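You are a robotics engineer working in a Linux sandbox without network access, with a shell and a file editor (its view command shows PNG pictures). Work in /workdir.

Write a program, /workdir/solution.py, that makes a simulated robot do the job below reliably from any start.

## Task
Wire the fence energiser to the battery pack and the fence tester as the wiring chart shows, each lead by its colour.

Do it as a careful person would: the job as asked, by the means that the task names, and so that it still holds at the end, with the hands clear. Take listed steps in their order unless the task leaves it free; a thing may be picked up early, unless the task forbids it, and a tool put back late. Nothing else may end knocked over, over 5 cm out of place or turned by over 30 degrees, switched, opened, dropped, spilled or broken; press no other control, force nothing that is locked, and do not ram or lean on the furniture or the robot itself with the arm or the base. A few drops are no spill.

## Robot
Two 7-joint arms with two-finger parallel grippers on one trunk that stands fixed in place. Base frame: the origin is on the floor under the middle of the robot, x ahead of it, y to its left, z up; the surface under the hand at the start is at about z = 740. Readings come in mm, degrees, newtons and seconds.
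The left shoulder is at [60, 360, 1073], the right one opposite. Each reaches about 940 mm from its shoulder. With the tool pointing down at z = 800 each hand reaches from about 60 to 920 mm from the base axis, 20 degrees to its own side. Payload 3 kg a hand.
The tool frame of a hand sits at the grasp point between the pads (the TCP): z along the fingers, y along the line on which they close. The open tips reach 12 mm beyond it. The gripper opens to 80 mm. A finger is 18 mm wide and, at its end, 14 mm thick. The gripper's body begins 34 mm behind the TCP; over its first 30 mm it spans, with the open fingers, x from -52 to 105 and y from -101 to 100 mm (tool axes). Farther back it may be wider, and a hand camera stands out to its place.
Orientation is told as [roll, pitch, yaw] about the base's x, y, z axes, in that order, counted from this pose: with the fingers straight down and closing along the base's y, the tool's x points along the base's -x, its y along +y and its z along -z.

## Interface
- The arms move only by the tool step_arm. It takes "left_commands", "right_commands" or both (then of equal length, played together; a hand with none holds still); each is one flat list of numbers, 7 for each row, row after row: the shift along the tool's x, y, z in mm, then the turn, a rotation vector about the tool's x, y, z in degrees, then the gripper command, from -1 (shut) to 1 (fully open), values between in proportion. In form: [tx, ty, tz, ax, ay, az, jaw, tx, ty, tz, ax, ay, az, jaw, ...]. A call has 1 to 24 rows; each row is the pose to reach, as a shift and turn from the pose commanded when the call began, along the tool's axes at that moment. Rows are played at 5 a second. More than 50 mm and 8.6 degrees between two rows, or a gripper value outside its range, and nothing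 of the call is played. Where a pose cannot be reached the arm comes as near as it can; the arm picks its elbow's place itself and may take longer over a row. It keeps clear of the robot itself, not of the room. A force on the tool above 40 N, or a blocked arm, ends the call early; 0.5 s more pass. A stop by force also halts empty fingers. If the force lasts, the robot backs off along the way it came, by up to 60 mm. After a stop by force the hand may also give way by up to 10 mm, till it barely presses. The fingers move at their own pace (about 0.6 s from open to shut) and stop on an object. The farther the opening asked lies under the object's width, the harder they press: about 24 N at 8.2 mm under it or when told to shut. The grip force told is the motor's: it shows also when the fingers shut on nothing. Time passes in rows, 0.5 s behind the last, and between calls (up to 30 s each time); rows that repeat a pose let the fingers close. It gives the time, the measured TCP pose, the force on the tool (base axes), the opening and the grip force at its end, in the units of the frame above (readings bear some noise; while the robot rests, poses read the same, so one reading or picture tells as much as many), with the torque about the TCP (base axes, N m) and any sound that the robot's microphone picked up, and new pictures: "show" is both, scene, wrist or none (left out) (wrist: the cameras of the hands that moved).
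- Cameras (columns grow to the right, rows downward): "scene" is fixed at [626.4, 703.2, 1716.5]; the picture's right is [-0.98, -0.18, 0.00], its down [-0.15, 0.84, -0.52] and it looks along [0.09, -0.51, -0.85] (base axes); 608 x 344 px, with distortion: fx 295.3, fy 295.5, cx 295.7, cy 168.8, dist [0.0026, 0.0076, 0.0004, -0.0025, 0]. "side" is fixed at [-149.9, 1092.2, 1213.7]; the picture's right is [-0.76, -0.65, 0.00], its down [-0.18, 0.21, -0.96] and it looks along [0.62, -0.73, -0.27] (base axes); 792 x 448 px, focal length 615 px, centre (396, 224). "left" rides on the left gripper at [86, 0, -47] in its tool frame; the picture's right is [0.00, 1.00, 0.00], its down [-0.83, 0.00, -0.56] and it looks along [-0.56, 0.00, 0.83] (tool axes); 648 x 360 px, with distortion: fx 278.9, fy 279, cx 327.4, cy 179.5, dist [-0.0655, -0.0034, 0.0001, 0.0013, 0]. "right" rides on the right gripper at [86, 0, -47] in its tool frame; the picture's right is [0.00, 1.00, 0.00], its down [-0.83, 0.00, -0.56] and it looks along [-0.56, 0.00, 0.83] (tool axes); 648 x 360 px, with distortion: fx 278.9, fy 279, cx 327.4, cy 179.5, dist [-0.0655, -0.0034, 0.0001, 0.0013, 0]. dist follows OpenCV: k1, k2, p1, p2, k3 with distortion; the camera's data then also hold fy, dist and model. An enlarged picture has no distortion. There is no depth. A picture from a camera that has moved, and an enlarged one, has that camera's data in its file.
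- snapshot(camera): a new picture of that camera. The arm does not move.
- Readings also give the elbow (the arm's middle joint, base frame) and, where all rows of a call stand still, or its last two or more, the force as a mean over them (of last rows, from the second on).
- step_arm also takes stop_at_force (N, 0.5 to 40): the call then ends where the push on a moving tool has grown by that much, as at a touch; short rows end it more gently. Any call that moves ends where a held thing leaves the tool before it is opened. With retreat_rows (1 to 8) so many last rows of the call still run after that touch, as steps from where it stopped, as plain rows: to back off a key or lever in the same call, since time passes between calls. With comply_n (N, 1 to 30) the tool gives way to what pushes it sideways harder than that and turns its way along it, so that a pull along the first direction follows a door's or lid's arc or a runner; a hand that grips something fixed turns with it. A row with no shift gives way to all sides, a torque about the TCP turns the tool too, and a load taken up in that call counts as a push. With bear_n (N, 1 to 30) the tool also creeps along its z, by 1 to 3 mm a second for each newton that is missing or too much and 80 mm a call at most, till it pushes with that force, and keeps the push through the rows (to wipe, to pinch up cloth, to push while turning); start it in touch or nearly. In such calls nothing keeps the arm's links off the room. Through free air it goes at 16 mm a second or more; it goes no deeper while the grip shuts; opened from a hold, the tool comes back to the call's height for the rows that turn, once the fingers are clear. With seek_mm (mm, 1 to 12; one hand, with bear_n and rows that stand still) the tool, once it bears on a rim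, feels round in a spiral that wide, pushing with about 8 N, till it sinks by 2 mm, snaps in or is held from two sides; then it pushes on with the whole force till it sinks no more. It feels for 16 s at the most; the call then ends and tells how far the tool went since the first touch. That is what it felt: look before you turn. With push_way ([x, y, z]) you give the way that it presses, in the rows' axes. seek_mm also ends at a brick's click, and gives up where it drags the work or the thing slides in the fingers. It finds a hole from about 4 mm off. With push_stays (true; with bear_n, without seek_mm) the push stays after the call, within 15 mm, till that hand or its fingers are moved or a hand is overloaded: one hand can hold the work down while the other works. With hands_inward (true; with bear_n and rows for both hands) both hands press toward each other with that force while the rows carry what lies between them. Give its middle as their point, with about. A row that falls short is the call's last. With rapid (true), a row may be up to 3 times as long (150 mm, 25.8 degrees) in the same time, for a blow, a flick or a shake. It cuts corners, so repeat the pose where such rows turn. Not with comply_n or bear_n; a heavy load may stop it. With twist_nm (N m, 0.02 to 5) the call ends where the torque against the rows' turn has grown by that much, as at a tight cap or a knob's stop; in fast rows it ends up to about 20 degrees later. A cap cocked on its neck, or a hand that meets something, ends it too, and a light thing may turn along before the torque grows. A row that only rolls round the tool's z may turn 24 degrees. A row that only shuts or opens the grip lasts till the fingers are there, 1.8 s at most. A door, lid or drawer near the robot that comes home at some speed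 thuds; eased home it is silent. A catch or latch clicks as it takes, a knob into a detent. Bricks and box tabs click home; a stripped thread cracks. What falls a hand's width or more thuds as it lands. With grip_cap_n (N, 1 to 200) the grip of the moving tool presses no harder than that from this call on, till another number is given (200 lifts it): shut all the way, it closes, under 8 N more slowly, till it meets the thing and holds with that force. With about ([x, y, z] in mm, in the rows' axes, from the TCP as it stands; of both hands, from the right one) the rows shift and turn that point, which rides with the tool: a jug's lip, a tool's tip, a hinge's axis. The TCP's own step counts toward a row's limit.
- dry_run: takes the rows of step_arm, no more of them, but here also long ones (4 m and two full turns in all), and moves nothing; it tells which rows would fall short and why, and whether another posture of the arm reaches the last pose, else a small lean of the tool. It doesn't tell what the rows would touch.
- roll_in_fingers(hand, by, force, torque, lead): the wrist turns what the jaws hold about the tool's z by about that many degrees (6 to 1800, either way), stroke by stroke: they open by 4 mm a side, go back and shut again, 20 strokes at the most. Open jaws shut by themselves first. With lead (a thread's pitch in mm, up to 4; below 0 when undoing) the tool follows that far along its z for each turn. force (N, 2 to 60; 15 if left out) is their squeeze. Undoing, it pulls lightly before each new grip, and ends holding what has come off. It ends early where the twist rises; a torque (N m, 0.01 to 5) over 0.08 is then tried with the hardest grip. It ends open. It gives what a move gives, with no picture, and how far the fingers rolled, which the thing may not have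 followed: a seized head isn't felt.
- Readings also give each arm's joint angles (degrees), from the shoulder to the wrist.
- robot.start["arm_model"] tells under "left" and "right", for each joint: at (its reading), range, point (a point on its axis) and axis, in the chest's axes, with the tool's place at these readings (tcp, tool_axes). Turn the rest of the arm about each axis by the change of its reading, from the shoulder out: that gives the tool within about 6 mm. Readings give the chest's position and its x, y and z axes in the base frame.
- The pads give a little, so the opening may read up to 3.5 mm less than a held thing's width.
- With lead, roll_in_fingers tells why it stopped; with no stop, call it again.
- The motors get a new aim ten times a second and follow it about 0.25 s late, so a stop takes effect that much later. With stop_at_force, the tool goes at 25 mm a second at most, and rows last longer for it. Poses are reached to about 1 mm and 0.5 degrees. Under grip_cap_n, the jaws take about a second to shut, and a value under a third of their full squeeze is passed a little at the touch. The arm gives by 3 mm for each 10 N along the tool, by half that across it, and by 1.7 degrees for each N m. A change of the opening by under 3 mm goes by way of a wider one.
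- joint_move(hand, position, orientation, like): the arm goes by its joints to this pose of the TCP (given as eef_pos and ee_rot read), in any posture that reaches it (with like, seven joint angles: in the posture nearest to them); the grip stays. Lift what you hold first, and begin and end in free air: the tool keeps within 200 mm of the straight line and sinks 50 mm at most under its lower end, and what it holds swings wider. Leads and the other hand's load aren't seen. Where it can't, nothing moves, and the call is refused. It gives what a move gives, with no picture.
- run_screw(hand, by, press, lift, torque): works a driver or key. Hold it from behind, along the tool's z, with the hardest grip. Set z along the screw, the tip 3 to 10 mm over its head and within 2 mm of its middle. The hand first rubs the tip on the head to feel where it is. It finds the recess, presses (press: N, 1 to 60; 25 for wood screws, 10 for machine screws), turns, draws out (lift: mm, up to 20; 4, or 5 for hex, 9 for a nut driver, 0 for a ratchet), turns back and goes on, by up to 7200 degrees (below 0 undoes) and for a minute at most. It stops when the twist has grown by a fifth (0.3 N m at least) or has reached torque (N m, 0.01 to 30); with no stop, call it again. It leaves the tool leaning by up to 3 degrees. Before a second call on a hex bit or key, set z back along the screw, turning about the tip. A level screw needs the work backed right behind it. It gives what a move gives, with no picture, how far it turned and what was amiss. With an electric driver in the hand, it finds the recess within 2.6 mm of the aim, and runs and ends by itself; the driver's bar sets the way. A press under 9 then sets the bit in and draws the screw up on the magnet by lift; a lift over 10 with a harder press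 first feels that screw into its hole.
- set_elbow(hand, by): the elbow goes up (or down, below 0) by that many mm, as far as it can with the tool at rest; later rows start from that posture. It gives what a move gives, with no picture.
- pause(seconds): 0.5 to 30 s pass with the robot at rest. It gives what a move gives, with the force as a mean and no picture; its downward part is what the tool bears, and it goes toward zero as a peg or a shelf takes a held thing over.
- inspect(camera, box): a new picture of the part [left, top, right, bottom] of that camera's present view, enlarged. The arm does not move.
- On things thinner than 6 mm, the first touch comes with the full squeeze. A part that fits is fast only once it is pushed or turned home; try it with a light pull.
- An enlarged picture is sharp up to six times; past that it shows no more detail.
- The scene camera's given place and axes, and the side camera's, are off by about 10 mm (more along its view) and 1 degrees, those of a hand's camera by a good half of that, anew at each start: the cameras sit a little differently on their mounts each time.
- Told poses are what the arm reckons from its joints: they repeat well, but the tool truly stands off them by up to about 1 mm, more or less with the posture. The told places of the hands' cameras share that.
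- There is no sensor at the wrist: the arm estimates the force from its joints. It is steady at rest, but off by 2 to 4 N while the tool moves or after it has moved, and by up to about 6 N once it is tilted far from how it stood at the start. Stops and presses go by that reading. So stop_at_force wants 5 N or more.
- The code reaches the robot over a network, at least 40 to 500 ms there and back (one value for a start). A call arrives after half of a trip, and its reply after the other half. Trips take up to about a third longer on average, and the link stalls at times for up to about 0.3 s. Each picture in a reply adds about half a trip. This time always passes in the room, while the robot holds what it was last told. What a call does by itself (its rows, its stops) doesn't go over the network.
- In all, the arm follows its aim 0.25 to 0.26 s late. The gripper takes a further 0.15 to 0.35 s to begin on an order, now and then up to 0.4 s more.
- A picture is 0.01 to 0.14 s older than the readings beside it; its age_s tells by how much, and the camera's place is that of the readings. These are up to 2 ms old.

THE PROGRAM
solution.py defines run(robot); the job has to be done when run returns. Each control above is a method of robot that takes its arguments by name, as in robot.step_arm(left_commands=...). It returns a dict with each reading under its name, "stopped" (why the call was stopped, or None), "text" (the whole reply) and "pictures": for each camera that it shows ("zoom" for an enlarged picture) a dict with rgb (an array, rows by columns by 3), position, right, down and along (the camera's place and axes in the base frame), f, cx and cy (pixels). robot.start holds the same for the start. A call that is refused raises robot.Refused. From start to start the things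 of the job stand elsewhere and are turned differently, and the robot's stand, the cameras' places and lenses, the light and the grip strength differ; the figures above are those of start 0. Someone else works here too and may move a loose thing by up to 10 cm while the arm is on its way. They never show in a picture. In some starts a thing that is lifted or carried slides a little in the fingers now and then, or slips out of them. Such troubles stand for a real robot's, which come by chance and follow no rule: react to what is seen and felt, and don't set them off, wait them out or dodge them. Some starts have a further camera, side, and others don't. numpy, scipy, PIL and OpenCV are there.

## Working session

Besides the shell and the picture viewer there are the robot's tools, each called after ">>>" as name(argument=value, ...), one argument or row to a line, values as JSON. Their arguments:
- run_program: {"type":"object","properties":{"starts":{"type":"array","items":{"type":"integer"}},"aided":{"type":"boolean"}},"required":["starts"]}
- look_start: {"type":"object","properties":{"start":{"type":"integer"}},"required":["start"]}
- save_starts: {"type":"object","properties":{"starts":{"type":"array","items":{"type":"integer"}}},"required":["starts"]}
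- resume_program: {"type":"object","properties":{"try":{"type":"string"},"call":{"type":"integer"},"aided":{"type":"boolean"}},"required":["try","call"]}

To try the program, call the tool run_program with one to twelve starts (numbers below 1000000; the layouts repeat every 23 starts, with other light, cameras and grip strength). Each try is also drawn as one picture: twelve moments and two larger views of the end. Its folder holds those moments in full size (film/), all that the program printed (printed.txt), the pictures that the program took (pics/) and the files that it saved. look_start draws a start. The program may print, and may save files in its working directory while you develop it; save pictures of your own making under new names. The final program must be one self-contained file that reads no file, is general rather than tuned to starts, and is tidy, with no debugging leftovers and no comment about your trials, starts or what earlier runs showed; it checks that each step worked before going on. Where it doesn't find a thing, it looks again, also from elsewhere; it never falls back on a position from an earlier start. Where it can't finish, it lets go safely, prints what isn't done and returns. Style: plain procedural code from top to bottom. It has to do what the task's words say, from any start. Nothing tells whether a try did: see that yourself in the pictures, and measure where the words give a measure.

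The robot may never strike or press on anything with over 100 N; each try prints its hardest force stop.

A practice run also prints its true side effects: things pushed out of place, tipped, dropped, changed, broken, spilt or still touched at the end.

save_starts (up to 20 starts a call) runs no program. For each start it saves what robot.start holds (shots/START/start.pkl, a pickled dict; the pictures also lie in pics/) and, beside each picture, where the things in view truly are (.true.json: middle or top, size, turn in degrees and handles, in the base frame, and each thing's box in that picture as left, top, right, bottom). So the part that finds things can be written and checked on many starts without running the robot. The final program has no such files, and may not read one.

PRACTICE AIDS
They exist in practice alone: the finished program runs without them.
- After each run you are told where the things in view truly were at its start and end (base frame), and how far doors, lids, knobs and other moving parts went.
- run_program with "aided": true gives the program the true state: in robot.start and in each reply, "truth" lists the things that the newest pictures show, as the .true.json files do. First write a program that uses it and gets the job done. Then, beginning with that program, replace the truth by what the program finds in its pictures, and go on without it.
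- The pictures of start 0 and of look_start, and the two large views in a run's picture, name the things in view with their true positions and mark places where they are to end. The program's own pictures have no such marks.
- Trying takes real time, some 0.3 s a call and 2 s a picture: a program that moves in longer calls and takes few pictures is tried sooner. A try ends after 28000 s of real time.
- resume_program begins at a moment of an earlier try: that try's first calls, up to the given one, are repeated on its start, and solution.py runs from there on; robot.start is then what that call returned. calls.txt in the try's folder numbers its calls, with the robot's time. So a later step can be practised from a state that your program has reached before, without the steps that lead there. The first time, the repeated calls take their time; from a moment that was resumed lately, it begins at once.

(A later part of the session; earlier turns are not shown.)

```bash
cd /workdir && ls && wc -l src/*.py && cat src/00_head.py src/10_camera.py src/20_units.py
```

```text
build.py
cal.pkl
dbg.py
dbg_run.py
dev
ed.py
maps.py
mont.py
pics
runs
shots
solution.py
src
start0
summ.py
t1.py
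t2.py
t3.py
t4.py
t_cal.py
tb.py
v
vw.py
   78 src/00_head.py
  138 src/10_camera.py
   71 src/20_units.py
  126 src/30_leads.py
  111 src/40_motion.py
  104 src/50_look.py
  172 src/60_plan.py
  211 src/70_act.py
 1011 total
"""Wires the fence energiser to the battery pack and the fence tester.

Each hand works on the two leads of its own side, guided by its own camera. All
lengths are in mm, all angles in degrees, all places in the robot's base frame.
"""
import itertools
import math

import cv2
import numpy as np
from scipy.optimize import least_squares
from scipy.spatial.transform import Rotation

# The wiring chart: for each lead, its socket on the energiser and its socket on the other unit.
WIRING = {
    "red": (("energiser", "PLUS"), ("battery", "PLUS")),
    "black": (("energiser", "MINUS"), ("battery", "MINUS")),
    "orange": (("energiser", "FENCE"), ("tester", "FENCE")),
    "green": (("energiser", "EARTH"), ("tester", "EARTH")),
}
# Tints are (log red/green, log green/blue, log green), each against the bare table.
UNITS = {
    "battery": {"width": 120, "panel": 110, "height": 110, "tint": (-0.16, -0.33, -0.55),
                "sockets": {"PLUS": 26, "MINUS": -26}},
    "energiser": {"width": 210, "panel": 196, "height": 120, "tint": (-0.7, 0.14, -0.5),
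                  "sockets": {"PLUS": 75, "MINUS": 26, "EARTH": -26, "FENCE": -75}},
    "tester": {"width": 120, "panel": 110, "height": 110, "tint": (0.1, 1.3, -0.2),
               "sockets": {"FENCE": 26, "EARTH": -26}},
}
LEAD_TINTS = {"red": (0.8, -0.22, -0.6), "black": (-0.12, -0.28, -0.75), "orange": (0.44, 0.4, -0.13), "green": (-0.85, 0.24, 0.0)}
PANEL_TINT = (-0.07, -0.16, -1.2)
LETTERING_TINT = (-0.1, -0.2, -0.65)
RING_TINT = (-0.15, -0.25, 0.15)
WOOD_TINT = (0.18, 0.4, 4.7)
TINT_WEIGHTS = np.float32([1, 1, 0.5])

HANDS = {
    "left": {"out": 1, "unit": "battery", "leads": ("red", "black")},
    "right": {"out": -1, "unit": "tester", "leads": ("orange", "green")},
}
TABLE_Z = 740.0
SOCKET_Z = TABLE_Z + 40
PLUG_Z = TABLE_Z + 6.5
CARRY_Z = TABLE_Z + 76
TRAVEL_Z = TABLE_Z + 180
LANE_GAP = 65
CABLE_LENGTH = 380
LOOK_SHIFTS = [(0, 0), (-20, -90), (-40, 70), (0, -180)]
MAP_SHAPE = (600, 800)
PLUG_SCORE = 0.6
UNIT_SCORE = 0.55
MARGIN = 8
RING_MARGIN = 4.3

GRIP_BACK = 7  # from the barrel's middle back to the TCP
GRIP_RISE = 8.7  # from the plug's axis up to the TCP
HOME_GAP = 15 + GRIP_BACK  # from the TCP to the face when the plug is home
JAW_WIDE, JAW_AJAR = 80, 24
FAST, STEADY, SLOW = 45, 22, 12  # mm a row
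ELBOW_OUT = [-50, 30, 50, 120, -70, 45, -100]
# The hand as blocks in the tool's axes: the body, its rear block, the camera and the wrist.
HAND_BLOCKS = [((-22, 22), (-101, 101), (-100, -34)), ((-52, -22), (-16, 16), (-81, -45)),
               ((75, 108), (-13, 13), (-85, -50)), ((-45, 45), (-93, 93), (-130, -100)), ((-50, 50), (-50, 50), (-220, -130))]

UP = np.array([0.0, 0.0, 1.0])
FLIP = np.diag([1.0, -1.0, -1.0])
STATE = {"mount": {"left": np.zeros(6), "right": np.zeros(6)}, "units": {}}


def ahead(yaw):
    """The level unit vector of a heading."""
    return np.array([math.cos(math.radians(yaw)), math.sin(math.radians(yaw)), 0.0])


def told_pose(reading, hand):
    turn = Rotation.from_euler("xyz", reading[hand + "_ee_rot"], degrees=True).as_matrix()
    return np.array(reading[hand + "_eef_pos"], float), turn @ np.diag([-1.0, 1.0, -1.0])

# ---------------------------------------------------------------- pictures

def make_view(picture, hand, reading):
    """A hand camera's picture with its lens, its told place and the fingers masked out."""
    view = {
        "hand": hand,
        "rgb": np.ascontiguousarray(picture["rgb"], np.uint8),
        "lens": np.array([[picture["f"], 0, picture["cx"] - 0.5], [0, picture.get("fy", picture["f"]), picture["cy"] - 0.5], [0, 0, 1]]),
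        "dist": np.array(picture.get("dist", np.zeros(5)), float),
        "position": np.array(picture["position"], float),
        "axes": np.column_stack([picture["right"], picture["down"], picture["along"]]),
        "tool": told_pose(reading, hand),
    }
    view["open"] = np.ones(view["rgb"].shape[:2], np.uint8)
    tcp, axes = view["tool"]
    gap = reading[hand + "_width"] / 2
    for side in (-1, 1):
        outline = [(-2, 15), (17, 15), (30, -22), (-2, -22), (30, -34), (-2, -34)]
        corners = np.array([[x, side * (gap + y), z] for x in (-12, 12) for y, z in outline])
        pixels = project(view, tcp + corners @ axes.T)
        cv2.fillConvexPoly(view["open"], cv2.convexHull(pixels[pixels[:, 1] > 0].astype(np.int32)), 0)
    return view


def camera_frame(view):
    """Place and axes of the camera, corrected for how it sits on its mount."""
    mount = STATE["mount"][view["hand"]]
    return view["position"] + view["axes"] @ mount[:3], view["axes"] @ Rotation.from_rotvec(mount[3:], degrees=True).as_matrix()


def project(view, points):
    """Pixels of base-frame points; far outside the picture for what the lens cannot show."""
    origin, axes = camera_frame(view)
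    local = (np.asarray(points, float) - origin) @ axes
    depth = np.maximum(local[..., 2], 1e-3)
    x, y = local[..., 0] / depth, local[..., 1] / depth
    k1, k2, p1, p2, k3 = view["dist"]
    r2 = np.minimum(x * x + y * y, 3.0)
    radial = 1 + r2 * (k1 + r2 * (k2 + r2 * k3))
    u = x * radial + 2 * p1 * x * y + p2 * (r2 + 2 * x * x)
    v = y * radial + p1 * (r2 + 2 * y * y) + 2 * p2 * x * y
    lens = view["lens"]
    pixels = np.stack([lens[0, 0] * u + lens[0, 2], lens[1, 1] * v + lens[1, 2]], -1)
    return np.where((r2 < 3.0)[..., None], pixels, -1000.0)


def on_level(view, pixels, height):
    """Where the rays through these pixels meet the level plane at that height."""
    origin, axes = camera_frame(view)
    stop = (cv2.TERM_CRITERIA_COUNT, 20, 0)
    flat = cv2.undistortPointsIter(np.asarray(pixels, float).reshape(-1, 1, 2), view["lens"], view["dist"], None, None, stop)
    rays = np.column_stack([flat.reshape(-1, 2), np.ones(len(flat))]) @ axes.T
    return origin + rays * ((height - origin[2]) / rays[:, 2:])


def sample(view, points, image=None):
    """The picture's values at a grid of base-frame points, and which of them it shows."""
    pixels = project(view, points).astype(np.float32)
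    image = view["rgb"] if image is None else image
    values = cv2.remap(image.astype(np.float32), pixels, None, cv2.INTER_LINEAR, borderMode=cv2.BORDER_REPLICATE)
    return values, cv2.remap(view["open"], pixels, None, cv2.INTER_NEAREST) > 0


def level_grid(corner, shape, height, pitch=1.0):
    """Points of a level map whose rows run along x and whose columns run along y."""
    rows, columns = np.indices(shape)
    return np.stack([corner[0] + rows * pitch, corner[1] + columns * pitch, np.full(shape, float(height))], -1)


def disc(diameter):
    return cv2.getStructuringElement(cv2.MORPH_ELLIPSE, (diameter, diameter))


def grain_matches(views, corner, reach):
    """Pixel pairs at which two views show the same patch of the table's grain."""
    grid = level_grid(corner, (MAP_SHAPE[0] // 2, MAP_SHAPE[1] // 2), TABLE_Z, 2.0)
    maps = []
    for view in views:
        grey = cv2.GaussianBlur(np.log(view["rgb"].mean(2, dtype=np.float32) + 8), (0, 0), 1.0)
        flat, seen = sample(view, grid, grey)
        bare = cv2.erode((seen & looks_bare(sample(view, grid, tints(view))[0])).astype(np.float32), disc(5))
        mean = cv2.GaussianBlur(flat * bare, (0, 0), 5) / (cv2.GaussianBlur(bare, (0, 0), 5) + 1e-6)
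        maps.append((np.clip(flat - mean, -0.15, 0.15) * bare, cv2.blur(bare, (25, 25)) > 0.6))
    matches = []
    edge = 12 + reach
    for a, b in itertools.combinations(range(len(views)), 2):
        pairs = []
        for row, column in itertools.product(range(edge, grid.shape[0] - edge, 10), range(edge, grid.shape[1] - edge, 10)):
            if not (maps[a][1][row, column] and maps[b][1][row, column]):
                continue
            patch = maps[a][0][row - 12:row + 13, column - 12:column + 13]
            window = maps[b][0][row - edge:row + edge + 1, column - edge:column + edge + 1]
            score = cv2.matchTemplate(window, patch, cv2.TM_CCOEFF_NORMED)
            i, j = np.unravel_index(score.argmax(), score.shape)
            if score[i, j] > 0.6 and 0 < i < 2 * reach and 0 < j < 2 * reach:
                shift = [i - reach + peak_offset(score[i - 1:i + 2, j]), j - reach + peak_offset(score[i, j - 1:j + 2]), 0]
                pairs.append([grid[row, column], grid[row, column] + 2.0 * np.array(shift)])
        if pairs:
            pairs = np.array(pairs)
            matches.append((views[a], project(views[a], pairs[:, 0]), views[b], project(views[b], pairs[:, 1])))
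    return matches


def peak_offset(three):
    """Where the parabola through three samples peaks, from the middle one."""
    return (three[0] - three[2]) / (2 * min(three[0] - 2 * three[1] + three[2], -1e-9))


def calibrate(hand, views, corner):
    """Finds how the camera sits on its mount: the table's grain must agree in all views."""
    def misfit(mount):
        STATE["mount"][hand] = mount
        gaps = [(on_level(a, at_a, TABLE_Z) - on_level(b, at_b, TABLE_Z))[:, :2].ravel() for a, at_a, b, at_b in matches]
        return np.concatenate(gaps + [mount[:3] / 12, mount[3:] / 1.2])

    for reach in (16, 3):
        matches = grain_matches(views, corner, reach)
        for scale in (4.0, 0.7):
            fit = least_squares(misfit, STATE["mount"][hand], loss="cauchy", f_scale=scale)
            STATE["mount"][hand] = fit.x
    return np.sum(np.abs(fit.fun) < 1.0) > 80


def tints(view):
    """The tint of every pixel against that of the bare table, which takes out exposure and colour cast."""
    if "tints" not in view:
        red, green, blue = cv2.split(np.log(cv2.GaussianBlur(view["rgb"].astype(np.float32), (0, 0), 0.7) + 8))
        image = np.dstack([red - green, green - blue, green])
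        woody = (view["open"] > 0) & (np.abs(image[..., :2] - WOOD_TINT[:2]) < [0.13, 0.25]).all(2)
        view["tints"] = image - np.float32(np.median(image[woody], 0) if woody.sum() > 500 else WOOD_TINT)
    return view["tints"]


def looks_bare(image):
    """Where an image of tints shows a bare table top."""
    redness, yellowness, light = cv2.split(cv2.GaussianBlur(image[..., :3], (0, 0), 1.0))
    return (np.abs(redness) < 0.13) & (np.abs(yellowness) < 0.2) & (light > -0.75)

# ---------------------------------------------------------------- the three units

def face_template(name, pitch):
    """How a unit's face looks from 6 to 86 mm above the table, columns running along y."""
    unit = UNITS[name]
    rows, columns = np.indices((80, unit["width"] - 6))
    up, across = rows + 6.5, columns - columns.mean()
    image = np.full(rows.shape + (3,), unit["tint"], np.float32)
    image[(np.abs(across) < unit["panel"] / 2) & (up > 20) & (up < 76)] = PANEL_TINT
    for offset in unit["sockets"].values():
        radius = np.hypot(across - offset, up - 39.5)
        image[(radius > 2.5) & (radius < 9.5)] = RING_TINT
        image[(np.abs(across - offset) < 21) & (up > 60) & (up < 70)] = LETTERING_TINT
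    return cv2.resize(cv2.GaussianBlur(image, (0, 0), 1.0), None, fx=1 / pitch, fy=1 / pitch, interpolation=cv2.INTER_AREA)


def match_face(view, template, pitch, middle, yaw, reach):
    """Slides a face's template along one upright plane: the best score and the face's middle there."""
    rows, columns = np.indices((template.shape[0], template.shape[1] + 2 * reach))
    across = (columns - columns.mean()) * pitch
    points = middle + across[..., None] * ahead(yaw + 90) + (6 + (rows[..., None] + 0.5) * pitch) * UP
    image, seen = sample(view, points, tints(view))
    image[~seen] = LETTERING_TINT
    image[..., 0] = np.minimum(image[..., 0], 0.15)
    score = cv2.matchTemplate(image, template, cv2.TM_CCOEFF_NORMED)[0]
    best = 1 + score[1:-1].argmax()
    return score[best], middle + (best - reach + np.clip(peak_offset(score[best - 1:best + 2]), -1, 1)) * pitch * ahead(yaw + 90), yaw


def find_unit(view, name, near, yaw=0.0):
    """The foot of a unit's face and its heading, searched up to 12 cm round a place."""
    def best(fits):
        return max(fits, key=lambda fit: fit[0])

    coarse, fine = face_template(name, 4), face_template(name, 1)
    fits = [match_face(view, coarse, 4, near + [shift, 0, 0], yaw + turn, 32) for shift in range(-120, 121, 3) for turn in range(-24, 25, 3)]
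    score, middle, yaw = best(match_face(view, fine, 1, *start, 6) for start in (best(fits)[1:], (near, yaw)))
    for step in (1.5, 0.8, 0.4):
        score, middle, yaw = best(match_face(view, fine, 1, middle + step * shift * ahead(yaw), yaw + step * turn, 6)
                                  for shift in range(-2, 3) for turn in range(-2, 3))
    return {"middle": middle, "yaw": yaw, "score": score}


def unit_corners(name, depth=(0, 100), grown=0):
    """The four corners on the table of a unit's body, or of a slice of it behind its face."""
    unit = STATE["units"][name]
    half = UNITS[name]["width"] / 2 + grown
    outline = [(depth[0] - grown, -half), (depth[0] - grown, half), (depth[1] + grown, half), (depth[1] + grown, -half)]
    return np.array([unit["middle"] + back * ahead(unit["yaw"]) + left * ahead(unit["yaw"] + 90) for back, left in outline])


def socket_pose(socket):
    """The mouth of a socket, and the heading along which a plug goes in."""
    name, label = socket
    unit = STATE["units"][name]
    return unit["middle"] + UNITS[name]["sockets"][label] * ahead(unit["yaw"] + 90) + (SOCKET_Z - TABLE_Z) * UP, unit["yaw"]


def seating_gap(view, socket):
    """How far a plug stands out from home, told by how much of the socket's pale ring shows behind its barrel."""
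    mouth, yaw = socket_pose(socket)
    sight = mouth - camera_frame(view)[0]
    slide = sight / (sight @ ahead(yaw)) - ahead(yaw)
    way = slide / np.linalg.norm(slide)
    along, across = np.mgrid[-13:12:0.25, -2:2.1:0.5]
    image, _ = sample(view, mouth + along[..., None] * way + across[..., None] * np.cross(way, ahead(yaw)))
    pale = image.min(2).mean(1)
    shown = 0.25 * np.sum(pale > (pale[:36].max() + pale.min()) / 2)
    return (shown - RING_MARGIN) / np.linalg.norm(slide)
```

```bash
cd /workdir && cat src/30_leads.py src/40_motion.py src/50_look.py
```

```text
# ---------------------------------------------------------------- leads and obstacles

def level_map(views, corner, shape, height):
    """The views merged into one map of 1 mm cells: where each lead lies, and where the table is bare."""
    grid = level_grid(corner, shape, height)
    merged = np.zeros(shape + (3,), np.float32)
    nearest = np.full(shape, np.inf)
    bare = np.zeros(shape, bool)
    for view in views:
        origin = camera_frame(view)[0]
        hidden = np.zeros(shape, np.uint8)
        for name in STATE["units"]:
            foot = unit_corners(name)
            stretch = (origin[2] - height) / max(origin[2] - TABLE_Z - UNITS[name]["height"], 10)
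            outline = np.concatenate([foot, origin + stretch * (foot - origin)])[:, :2] - corner[:2]
            cv2.fillConvexPoly(hidden, cv2.convexHull(np.int32(outline[:, ::-1])), 1)
        image, seen = sample(view, grid, tints(view))
        seen &= hidden == 0
        distance = np.where(seen, np.linalg.norm(grid - origin, axis=2), np.inf)
        merged[distance < nearest] = image[distance < nearest]
        nearest = np.minimum(nearest, distance)
        bare |= seen & looks_bare(image)
    seen = np.isfinite(nearest)
    merged[..., 2] -= cv2.medianBlur(np.clip(128 + 50 * merged[..., 2], 0, 255).astype(np.uint8), 51) / 50 - 128 / 50
    merged *= TINT_WEIGHTS
    leads = {}
    for colour, tint in LEAD_TINTS.items():
        tint = np.float32(tint) * TINT_WEIGHTS
        share = merged @ tint / (tint @ tint)
        astray = np.linalg.norm(merged - share[..., None] * tint, axis=2) / np.linalg.norm(tint)
        leads[colour] = np.clip((share - 0.5 * astray - 0.2) / 0.4, 0, 1) * seen
    return {"corner": np.array(corner[:2], float), "height": height, "seen": seen, "bare": bare, "leads": leads}


def look_up(scene, layer, points):
    """A map layer's values under base-frame points."""
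    cells = np.clip(np.rint(np.asarray(points)[..., :2] - scene["corner"]).astype(int), 0, np.array(layer.shape) - 1)
    return layer[cells[..., 0], cells[..., 1]]


def strip(scene, layer, point, yaw, along, across):
    """A map layer's values on a 1 mm raster laid at a point, rows along the heading and columns to its left."""
    offsets = np.moveaxis(np.mgrid[along[0]:along[1] + 1, across[0]:across[1] + 1], 0, -1)
    return look_up(scene, layer, point + offsets @ [ahead(yaw), ahead(yaw + 90)])


def plug_template():
    """Weights for a plug seen from above, rows running toward its pin, the barrel's middle in the centre."""
    along, across = np.mgrid[-40:41, -12:13]
    half_width = np.where(along >= -15, 6.5, np.interp(along, [-27, -15], [2.3, 4.7]))
    body = (along <= 15) & (np.abs(across) <= half_width)
    around = ~body & (along > -27) & (along < 28) & (np.abs(across) <= half_width + 4)
    return np.float32(body / body.sum() - around / around.sum()) / 2


def match_plug(evidence, template, cell, yaw):
    """The best score of a plug with this heading near a cell, and its middle."""
    axes = np.column_stack([ahead(yaw)[:2], ahead(yaw + 90)[:2]])
    cells = cell + np.moveaxis(np.mgrid[-56:57, -17:18], 0, -1) @ axes.T
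    patch = cv2.remap(evidence, np.float32(cells[..., ::-1]), None, cv2.INTER_LINEAR)
    score = cv2.matchTemplate(patch, template, cv2.TM_CCORR)
    i, j = np.add(np.unravel_index(score[1:-1, 1:-1].argmax(), score[1:-1, 1:-1].shape), 1)
    shift = [i - 16, j - 5] + np.clip([peak_offset(score[i - 1:i + 2, j]), peak_offset(score[i, j - 1:j + 2])], -1, 1)
    return score[i, j], cell + axes @ shift, yaw


def find_plugs(scene, colour):
    """The plugs of a lead that lie at the map's height, the best match first."""
    own = scene["leads"][colour]
    others = np.max([mask for name, mask in scene["leads"].items() if name != colour], 0)
    evidence = np.float32((own - (1 - own) * (1 - others)) * scene["seen"])
    template = plug_template()
    thick = cv2.filter2D(np.float32(own), -1, disc(13) / disc(13).sum())
    thick *= scene.get("on_table", 1)
    plugs = []
    for _ in range(10):
        cell = np.array(np.unravel_index(thick.argmax(), thick.shape))
        if thick.max() < 0.6:
            break
        cv2.circle(thick, cell[::-1].tolist(), 24, 0, -1)
        score, cell, yaw = max((match_plug(evidence, template, cell, yaw) for yaw in range(-180, 180, 8)), key=lambda fit: fit[0])
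        score, cell, yaw = max((match_plug(evidence, template, cell, yaw + turn) for turn in range(-7, 8)), key=lambda fit: fit[0])
        middle = np.append(scene["corner"] + cell, scene["height"])
        if score > PLUG_SCORE and all(np.linalg.norm(middle - plug["middle"]) > 12 for plug in plugs):
            plugs.append({"middle": middle, "yaw": float(yaw), "score": score})
    return sorted(plugs, key=lambda plug: -plug["score"])


def trace_cable(scene, colour, plug):
    """Points 10 mm apart along a plug's cable, from its taper on, for as far as it can be followed."""
    mask = cv2.GaussianBlur(np.float32(scene["leads"][colour]), (0, 0), 1.5)
    point, yaw = plug["middle"] - 27 * ahead(plug["yaw"]), plug["yaw"] + 180
    points = [point]
    for _ in range(CABLE_LENGTH // 10):
        turns = np.arange(-45, 46, 3)
        rays = point + np.arange(3, 17)[:, None, None] * np.array([ahead(yaw + turn) for turn in turns])
        support = look_up(scene, mask, rays).mean(0) * np.cos(np.radians(turns)) ** 0.5
        if support.max() < 0.08:
            break
        yaw += turns[support.argmax()]
        section = point + 10 * ahead(yaw) + np.arange(-3, 4)[:, None] * ahead(yaw + 90)
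        point = np.average(section, 0, look_up(scene, mask, section) ** 2 + 0.02)
        points.append(point)
    return np.array(points)


def table_edge(view, corner):
    """How far ahead the table's front edge is: where the bare wood begins."""
    image, seen = sample(view, level_grid(corner, (200, MAP_SHAPE[1]), TABLE_Z), tints(view))
    warmth = np.clip(image[..., 0] + image[..., 1], -0.2, 0.1)
    return corner[0] + 3 + np.argmax(((warmth[6:] - warmth[:-6]) * (seen[6:] & seen[:-6])).sum(1))


def obstacle_heights(scene):
    """The height to keep above, for each cell: the units, and whatever else is neither table nor lead."""
    strange = cv2.morphologyEx(np.uint8(scene["seen"] & ~scene["bare"]), cv2.MORPH_OPEN, disc(35))
    strange[:int(STATE["edge"] - scene["corner"][0]) + 10] = 0
    heights = 90 * cv2.dilate(strange, disc(21))
    solids = [(unit_corners(name, (100, 165)), 45) for name in STATE["units"]]
    solids += [(unit_corners(name), UNITS[name]["height"]) for name in STATE["units"]]
    solids += [(unit_corners("battery", (35, 65)), 145)]
    for corners, height in solids:
        cv2.fillConvexPoly(heights, np.int32(corners[:, 1::-1] - scene["corner"][::-1]), height)
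    heights = cv2.dilate(heights, disc(2 * MARGIN + 1))
    return np.where(heights > 0, TABLE_Z + heights + MARGIN, 0)

# ---------------------------------------------------------------- motion
# A pose is [x, y, z, yaw, tilt, roll]. At yaw 0 the hand's camera is on the far side; tilt leans the wrist back.

def pose_at(position, yaw, tilt):
    return np.array([*position, yaw, tilt, 0.0])


def shifted(pose, shift):
    return np.concatenate([pose[:3] + shift, pose[3:]])


def at_height(pose, height):
    return shifted(pose, (height - pose[2]) * UP)


def tool_axes(pose):
    return Rotation.from_euler("ZYX", pose[3:] * [1, -1, 1], degrees=True).as_matrix() @ FLIP


def measured_pose(hand):
    position, axes = told_pose(STATE["reading"], hand)
    return np.concatenate([position, Rotation.from_matrix(axes @ FLIP).as_euler("ZYX", degrees=True) * [1, -1, 1]])


def way_points(start, poses, stride):
    """The path from a pose through others, cut into steps no longer than the stride."""
    points = []
    for before, after in zip([start, *poses], poses):
        steps = max(np.linalg.norm(after[:3] - before[:3]), 6 * np.linalg.norm(after[3:] - before[3:]), 1) / stride
        points.extend(np.linspace(before, after, math.ceil(steps) + 1)[1:])
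    return points


def rows_for(hand, points):
    start = STATE["aim"][hand]
    back = tool_axes(start).T
    rows = [[*back @ (point[:3] - start[:3]), *Rotation.from_matrix(back @ tool_axes(point)).as_rotvec(degrees=True),
             STATE["jaw"][hand] / 40 - 1] for point in points]
    return {hand + "_commands": np.ravel(rows).tolist()}


def move(robot, hand, poses, stride=FAST, jaw=None, **options):
    """Takes a hand through the poses; tells whether it arrived without being stopped."""
    if jaw is not None:
        STATE["jaw"][hand] = jaw
    points = way_points(STATE["aim"][hand], [*poses, poses[-1]], stride)
    for first in range(0, len(points), 24):
        part = points[first:first + 24]
        STATE["reading"] = robot.step_arm(**rows_for(hand, part), **options)
        if STATE["reading"]["stopped"] or np.abs(measured_pose(hand) - part[-1]).max() > 5:
            STATE["aim"][hand] = measured_pose(hand)
            return False
        STATE["aim"][hand] = part[-1]
    return True


def set_jaw(robot, hand, jaw):
    """Opens or shuts the fingers where the hand stands, and gives the opening that they reach."""
    move(robot, hand, [STATE["aim"][hand]] * 2, jaw=jaw)
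    return STATE["reading"][hand + "_width"]


def swing(robot, hand, pose):
    """Goes to a pose by the joints, into the posture with the elbow out."""
    angles = Rotation.from_matrix(tool_axes(pose) @ np.diag([-1.0, 1.0, -1.0])).as_euler("xyz", degrees=True)
    STATE["reading"] = robot.joint_move(hand=hand, position=pose[:3].tolist(), orientation=angles.tolist(), like=ELBOW_OUT)
    STATE["aim"][hand] = pose


def in_reach(robot, hand, poses):
    return "every row is in reach" in robot.dry_run(**rows_for(hand, poses))["text"]


def route(hand, pose):
    """The way of an empty hand to a pose: over the tops of the units unless it stays well in front of them."""
    start = STATE["aim"][hand]
    if max(start[0], pose[0]) < front_line() - 60 and max(abs(start[3]), abs(pose[3])) < 20:
        height = TABLE_Z + 100
    else:
        height = TRAVEL_Z
    return [at_height(start, max(start[2], height)), at_height(pose, max(pose[2], height)), pose]


def travel(robot, hand, pose, jaw=JAW_WIDE):
    """Takes an empty hand to a pose; an arm that gets stuck on the way is first put into a better posture."""
    if move(robot, hand, route(hand, pose), jaw=jaw):
        return True
    move(robot, hand, [at_height(STATE["aim"][hand], TRAVEL_Z + 80)])
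    swing(robot, hand, look_pose(hand, "rest"))
    return move(robot, hand, route(hand, pose))


def picture(robot, hand):
    return make_view(robot.snapshot(camera=hand)["pictures"][hand], hand, STATE["reading"])


def hand_points():
    """Points all through the hand and its fingers, in the tool's axes."""
    blocks = HAND_BLOCKS + [((-9, 9), (-27, 27), (-10, 12)), ((-12, 12), (-38, 38), (-34, -10))]
    spans = [[np.linspace(low, high, math.ceil((high - low) / 18) + 1) for low, high in block] for block in blocks]
    return np.array([point for span in spans for point in itertools.product(*span)])


def hand_clear(scene, poses):
    """Whether the hand stays off all obstacles on its way through the poses."""
    for pose in [poses[0], *way_points(poses[0], poses[1:], 40)]:
        points = pose[:3] + STATE["hand_points"] @ tool_axes(pose).T
        if (points[:, 2] < look_up(scene, scene["heights"], points)).any():
            return False
    return True

# ---------------------------------------------------------------- looking round

def front_line():
    """How far ahead the nearest corner of any unit is."""
    return min(unit_corners(name)[:, 0].min() for name in STATE["units"])


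def look_pose(hand, kind, shift=(0, 0)):
    """A place to look from, reckoned from where the row of units was found."""
    x, y, z, yaw, tilt = {
        "turned": (-65, 380, 200, 90, 10),
        "far": (40, 320, 215, 20, 32),
        "near": (-150, 290, 250, 20, 35),
        "sockets": (-135, 120, 110, 0, 55),
        "rest": (-130, 380, 280, 25, 25),
    }[kind]
    out = HANDS[hand]["out"]
    pose = pose_at(STATE["bench"] + [x + shift[0], out * (y + shift[1]), z], out * yaw, tilt)
    if kind == "sockets":
        pose[0] = min(pose[0], front_line() - 115 + shift[0])
    return pose


def find_bench(views):
    """Where the energiser's face is, searched round the largest green patch; None if no view shows it."""
    grid = level_grid((400, -500), (140, 220), TABLE_Z + UNITS["energiser"]["height"], 5.0)
    green, shown = np.zeros(grid.shape[:2]), np.zeros(grid.shape[:2])
    for view in views:
        image, seen = sample(view, grid, tints(view))
        green += seen & (image[..., 0] < -0.3) & (image[..., 1] > -0.3)
        shown += seen
    lid = cv2.blur((green / np.maximum(shown, 1)) ** 2, (43, 21))
    near = np.append(grid[np.unravel_index(lid.argmax(), lid.shape)][:2], TABLE_Z)
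    unit = max((find_unit(view, "energiser", near) for view in views), key=lambda unit: unit["score"])
    return unit["middle"] if unit["score"] > UNIT_SCORE else None


def map_corner(hand):
    return look_pose(hand, "near")[:2] - [170, MAP_SHAPE[1] / 2]


def look_from(robot, hand, kind, shift=(0, 0)):
    travel(robot, hand, look_pose(hand, kind, shift))
    return picture(robot, hand)


def refind_unit(view, name):
    """Brings a unit's place up to date; tells whether the view showed it."""
    unit = find_unit(view, name, STATE["units"][name]["middle"], STATE["units"][name]["yaw"])
    if unit["score"] > UNIT_SCORE:
        STATE["units"][name] = unit
    return unit["score"] > UNIT_SCORE


def look_at_sockets(robot, hand):
    """A view of this hand's sockets, in which both of their units were found again; None if they were not."""
    for shift in LOOK_SHIFTS:
        view = look_from(robot, hand, "sockets", shift)
        if all([refind_unit(view, name) for name in ("energiser", HANDS[hand]["unit"])]):
            return view
    return None


def look_at_leads(robot, hand, shift):
    """A map of this hand's side of the table, with its obstacles."""
    views = [look_from(robot, hand, "near", shift)]
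    swing(robot, hand, look_pose(hand, "near", shift))
    views.append(look_from(robot, hand, "far", shift))
    scene = level_map(views, map_corner(hand), MAP_SHAPE, PLUG_Z - 1)
    scene["heights"] = obstacle_heights(scene)
    scene["on_table"] = cv2.erode(np.float32(scene["heights"]), disc(31)) < TABLE_Z + 80
    scene["on_table"][:int(STATE["edge"] - scene["corner"][0]) - 10] = False
    return scene


def get_bearings(robot):
    """Finds the row of units and the table's edge, and calibrates both cameras; tells whether all that worked."""
    views = [make_view(robot.start["pictures"][hand], hand, robot.start) for hand in HANDS]
    for shift in ([80, 0, 60], [-160, 0, 0]):
        if find_bench(views) is None:
            for hand in HANDS:
                move(robot, hand, [shifted(STATE["aim"][hand], shift)])
            views = [picture(robot, hand) for hand in HANDS]
    STATE["bench"] = find_bench(views)
    if STATE["bench"] is None:
        return False
    for name, left in (("battery", 180), ("energiser", 0), ("tester", -180)):
        STATE["units"][name] = {"middle": STATE["bench"] + [0, left, 0], "yaw": 0.0}
    for hand in HANDS:
        swing(robot, hand, look_pose(hand, "turned"))
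        views = [picture(robot, hand)]
        for shift in LOOK_SHIFTS:
            views += [look_from(robot, hand, kind, shift) for kind in ("far", "sockets", "near")]
            if calibrate(hand, views, map_corner(hand)):
                break
        else:
            return False
        for name in ("energiser", HANDS[hand]["unit"]):
            refind_unit(views[-2], name)
        STATE["edge"] = table_edge(views[-1], map_corner(hand))
    middles = np.array([unit["middle"] for unit in STATE["units"].values()])
    STATE["bench"] = np.array([middles[:, 0].max(), middles[:, 1].mean(), TABLE_Z])
    return True
```

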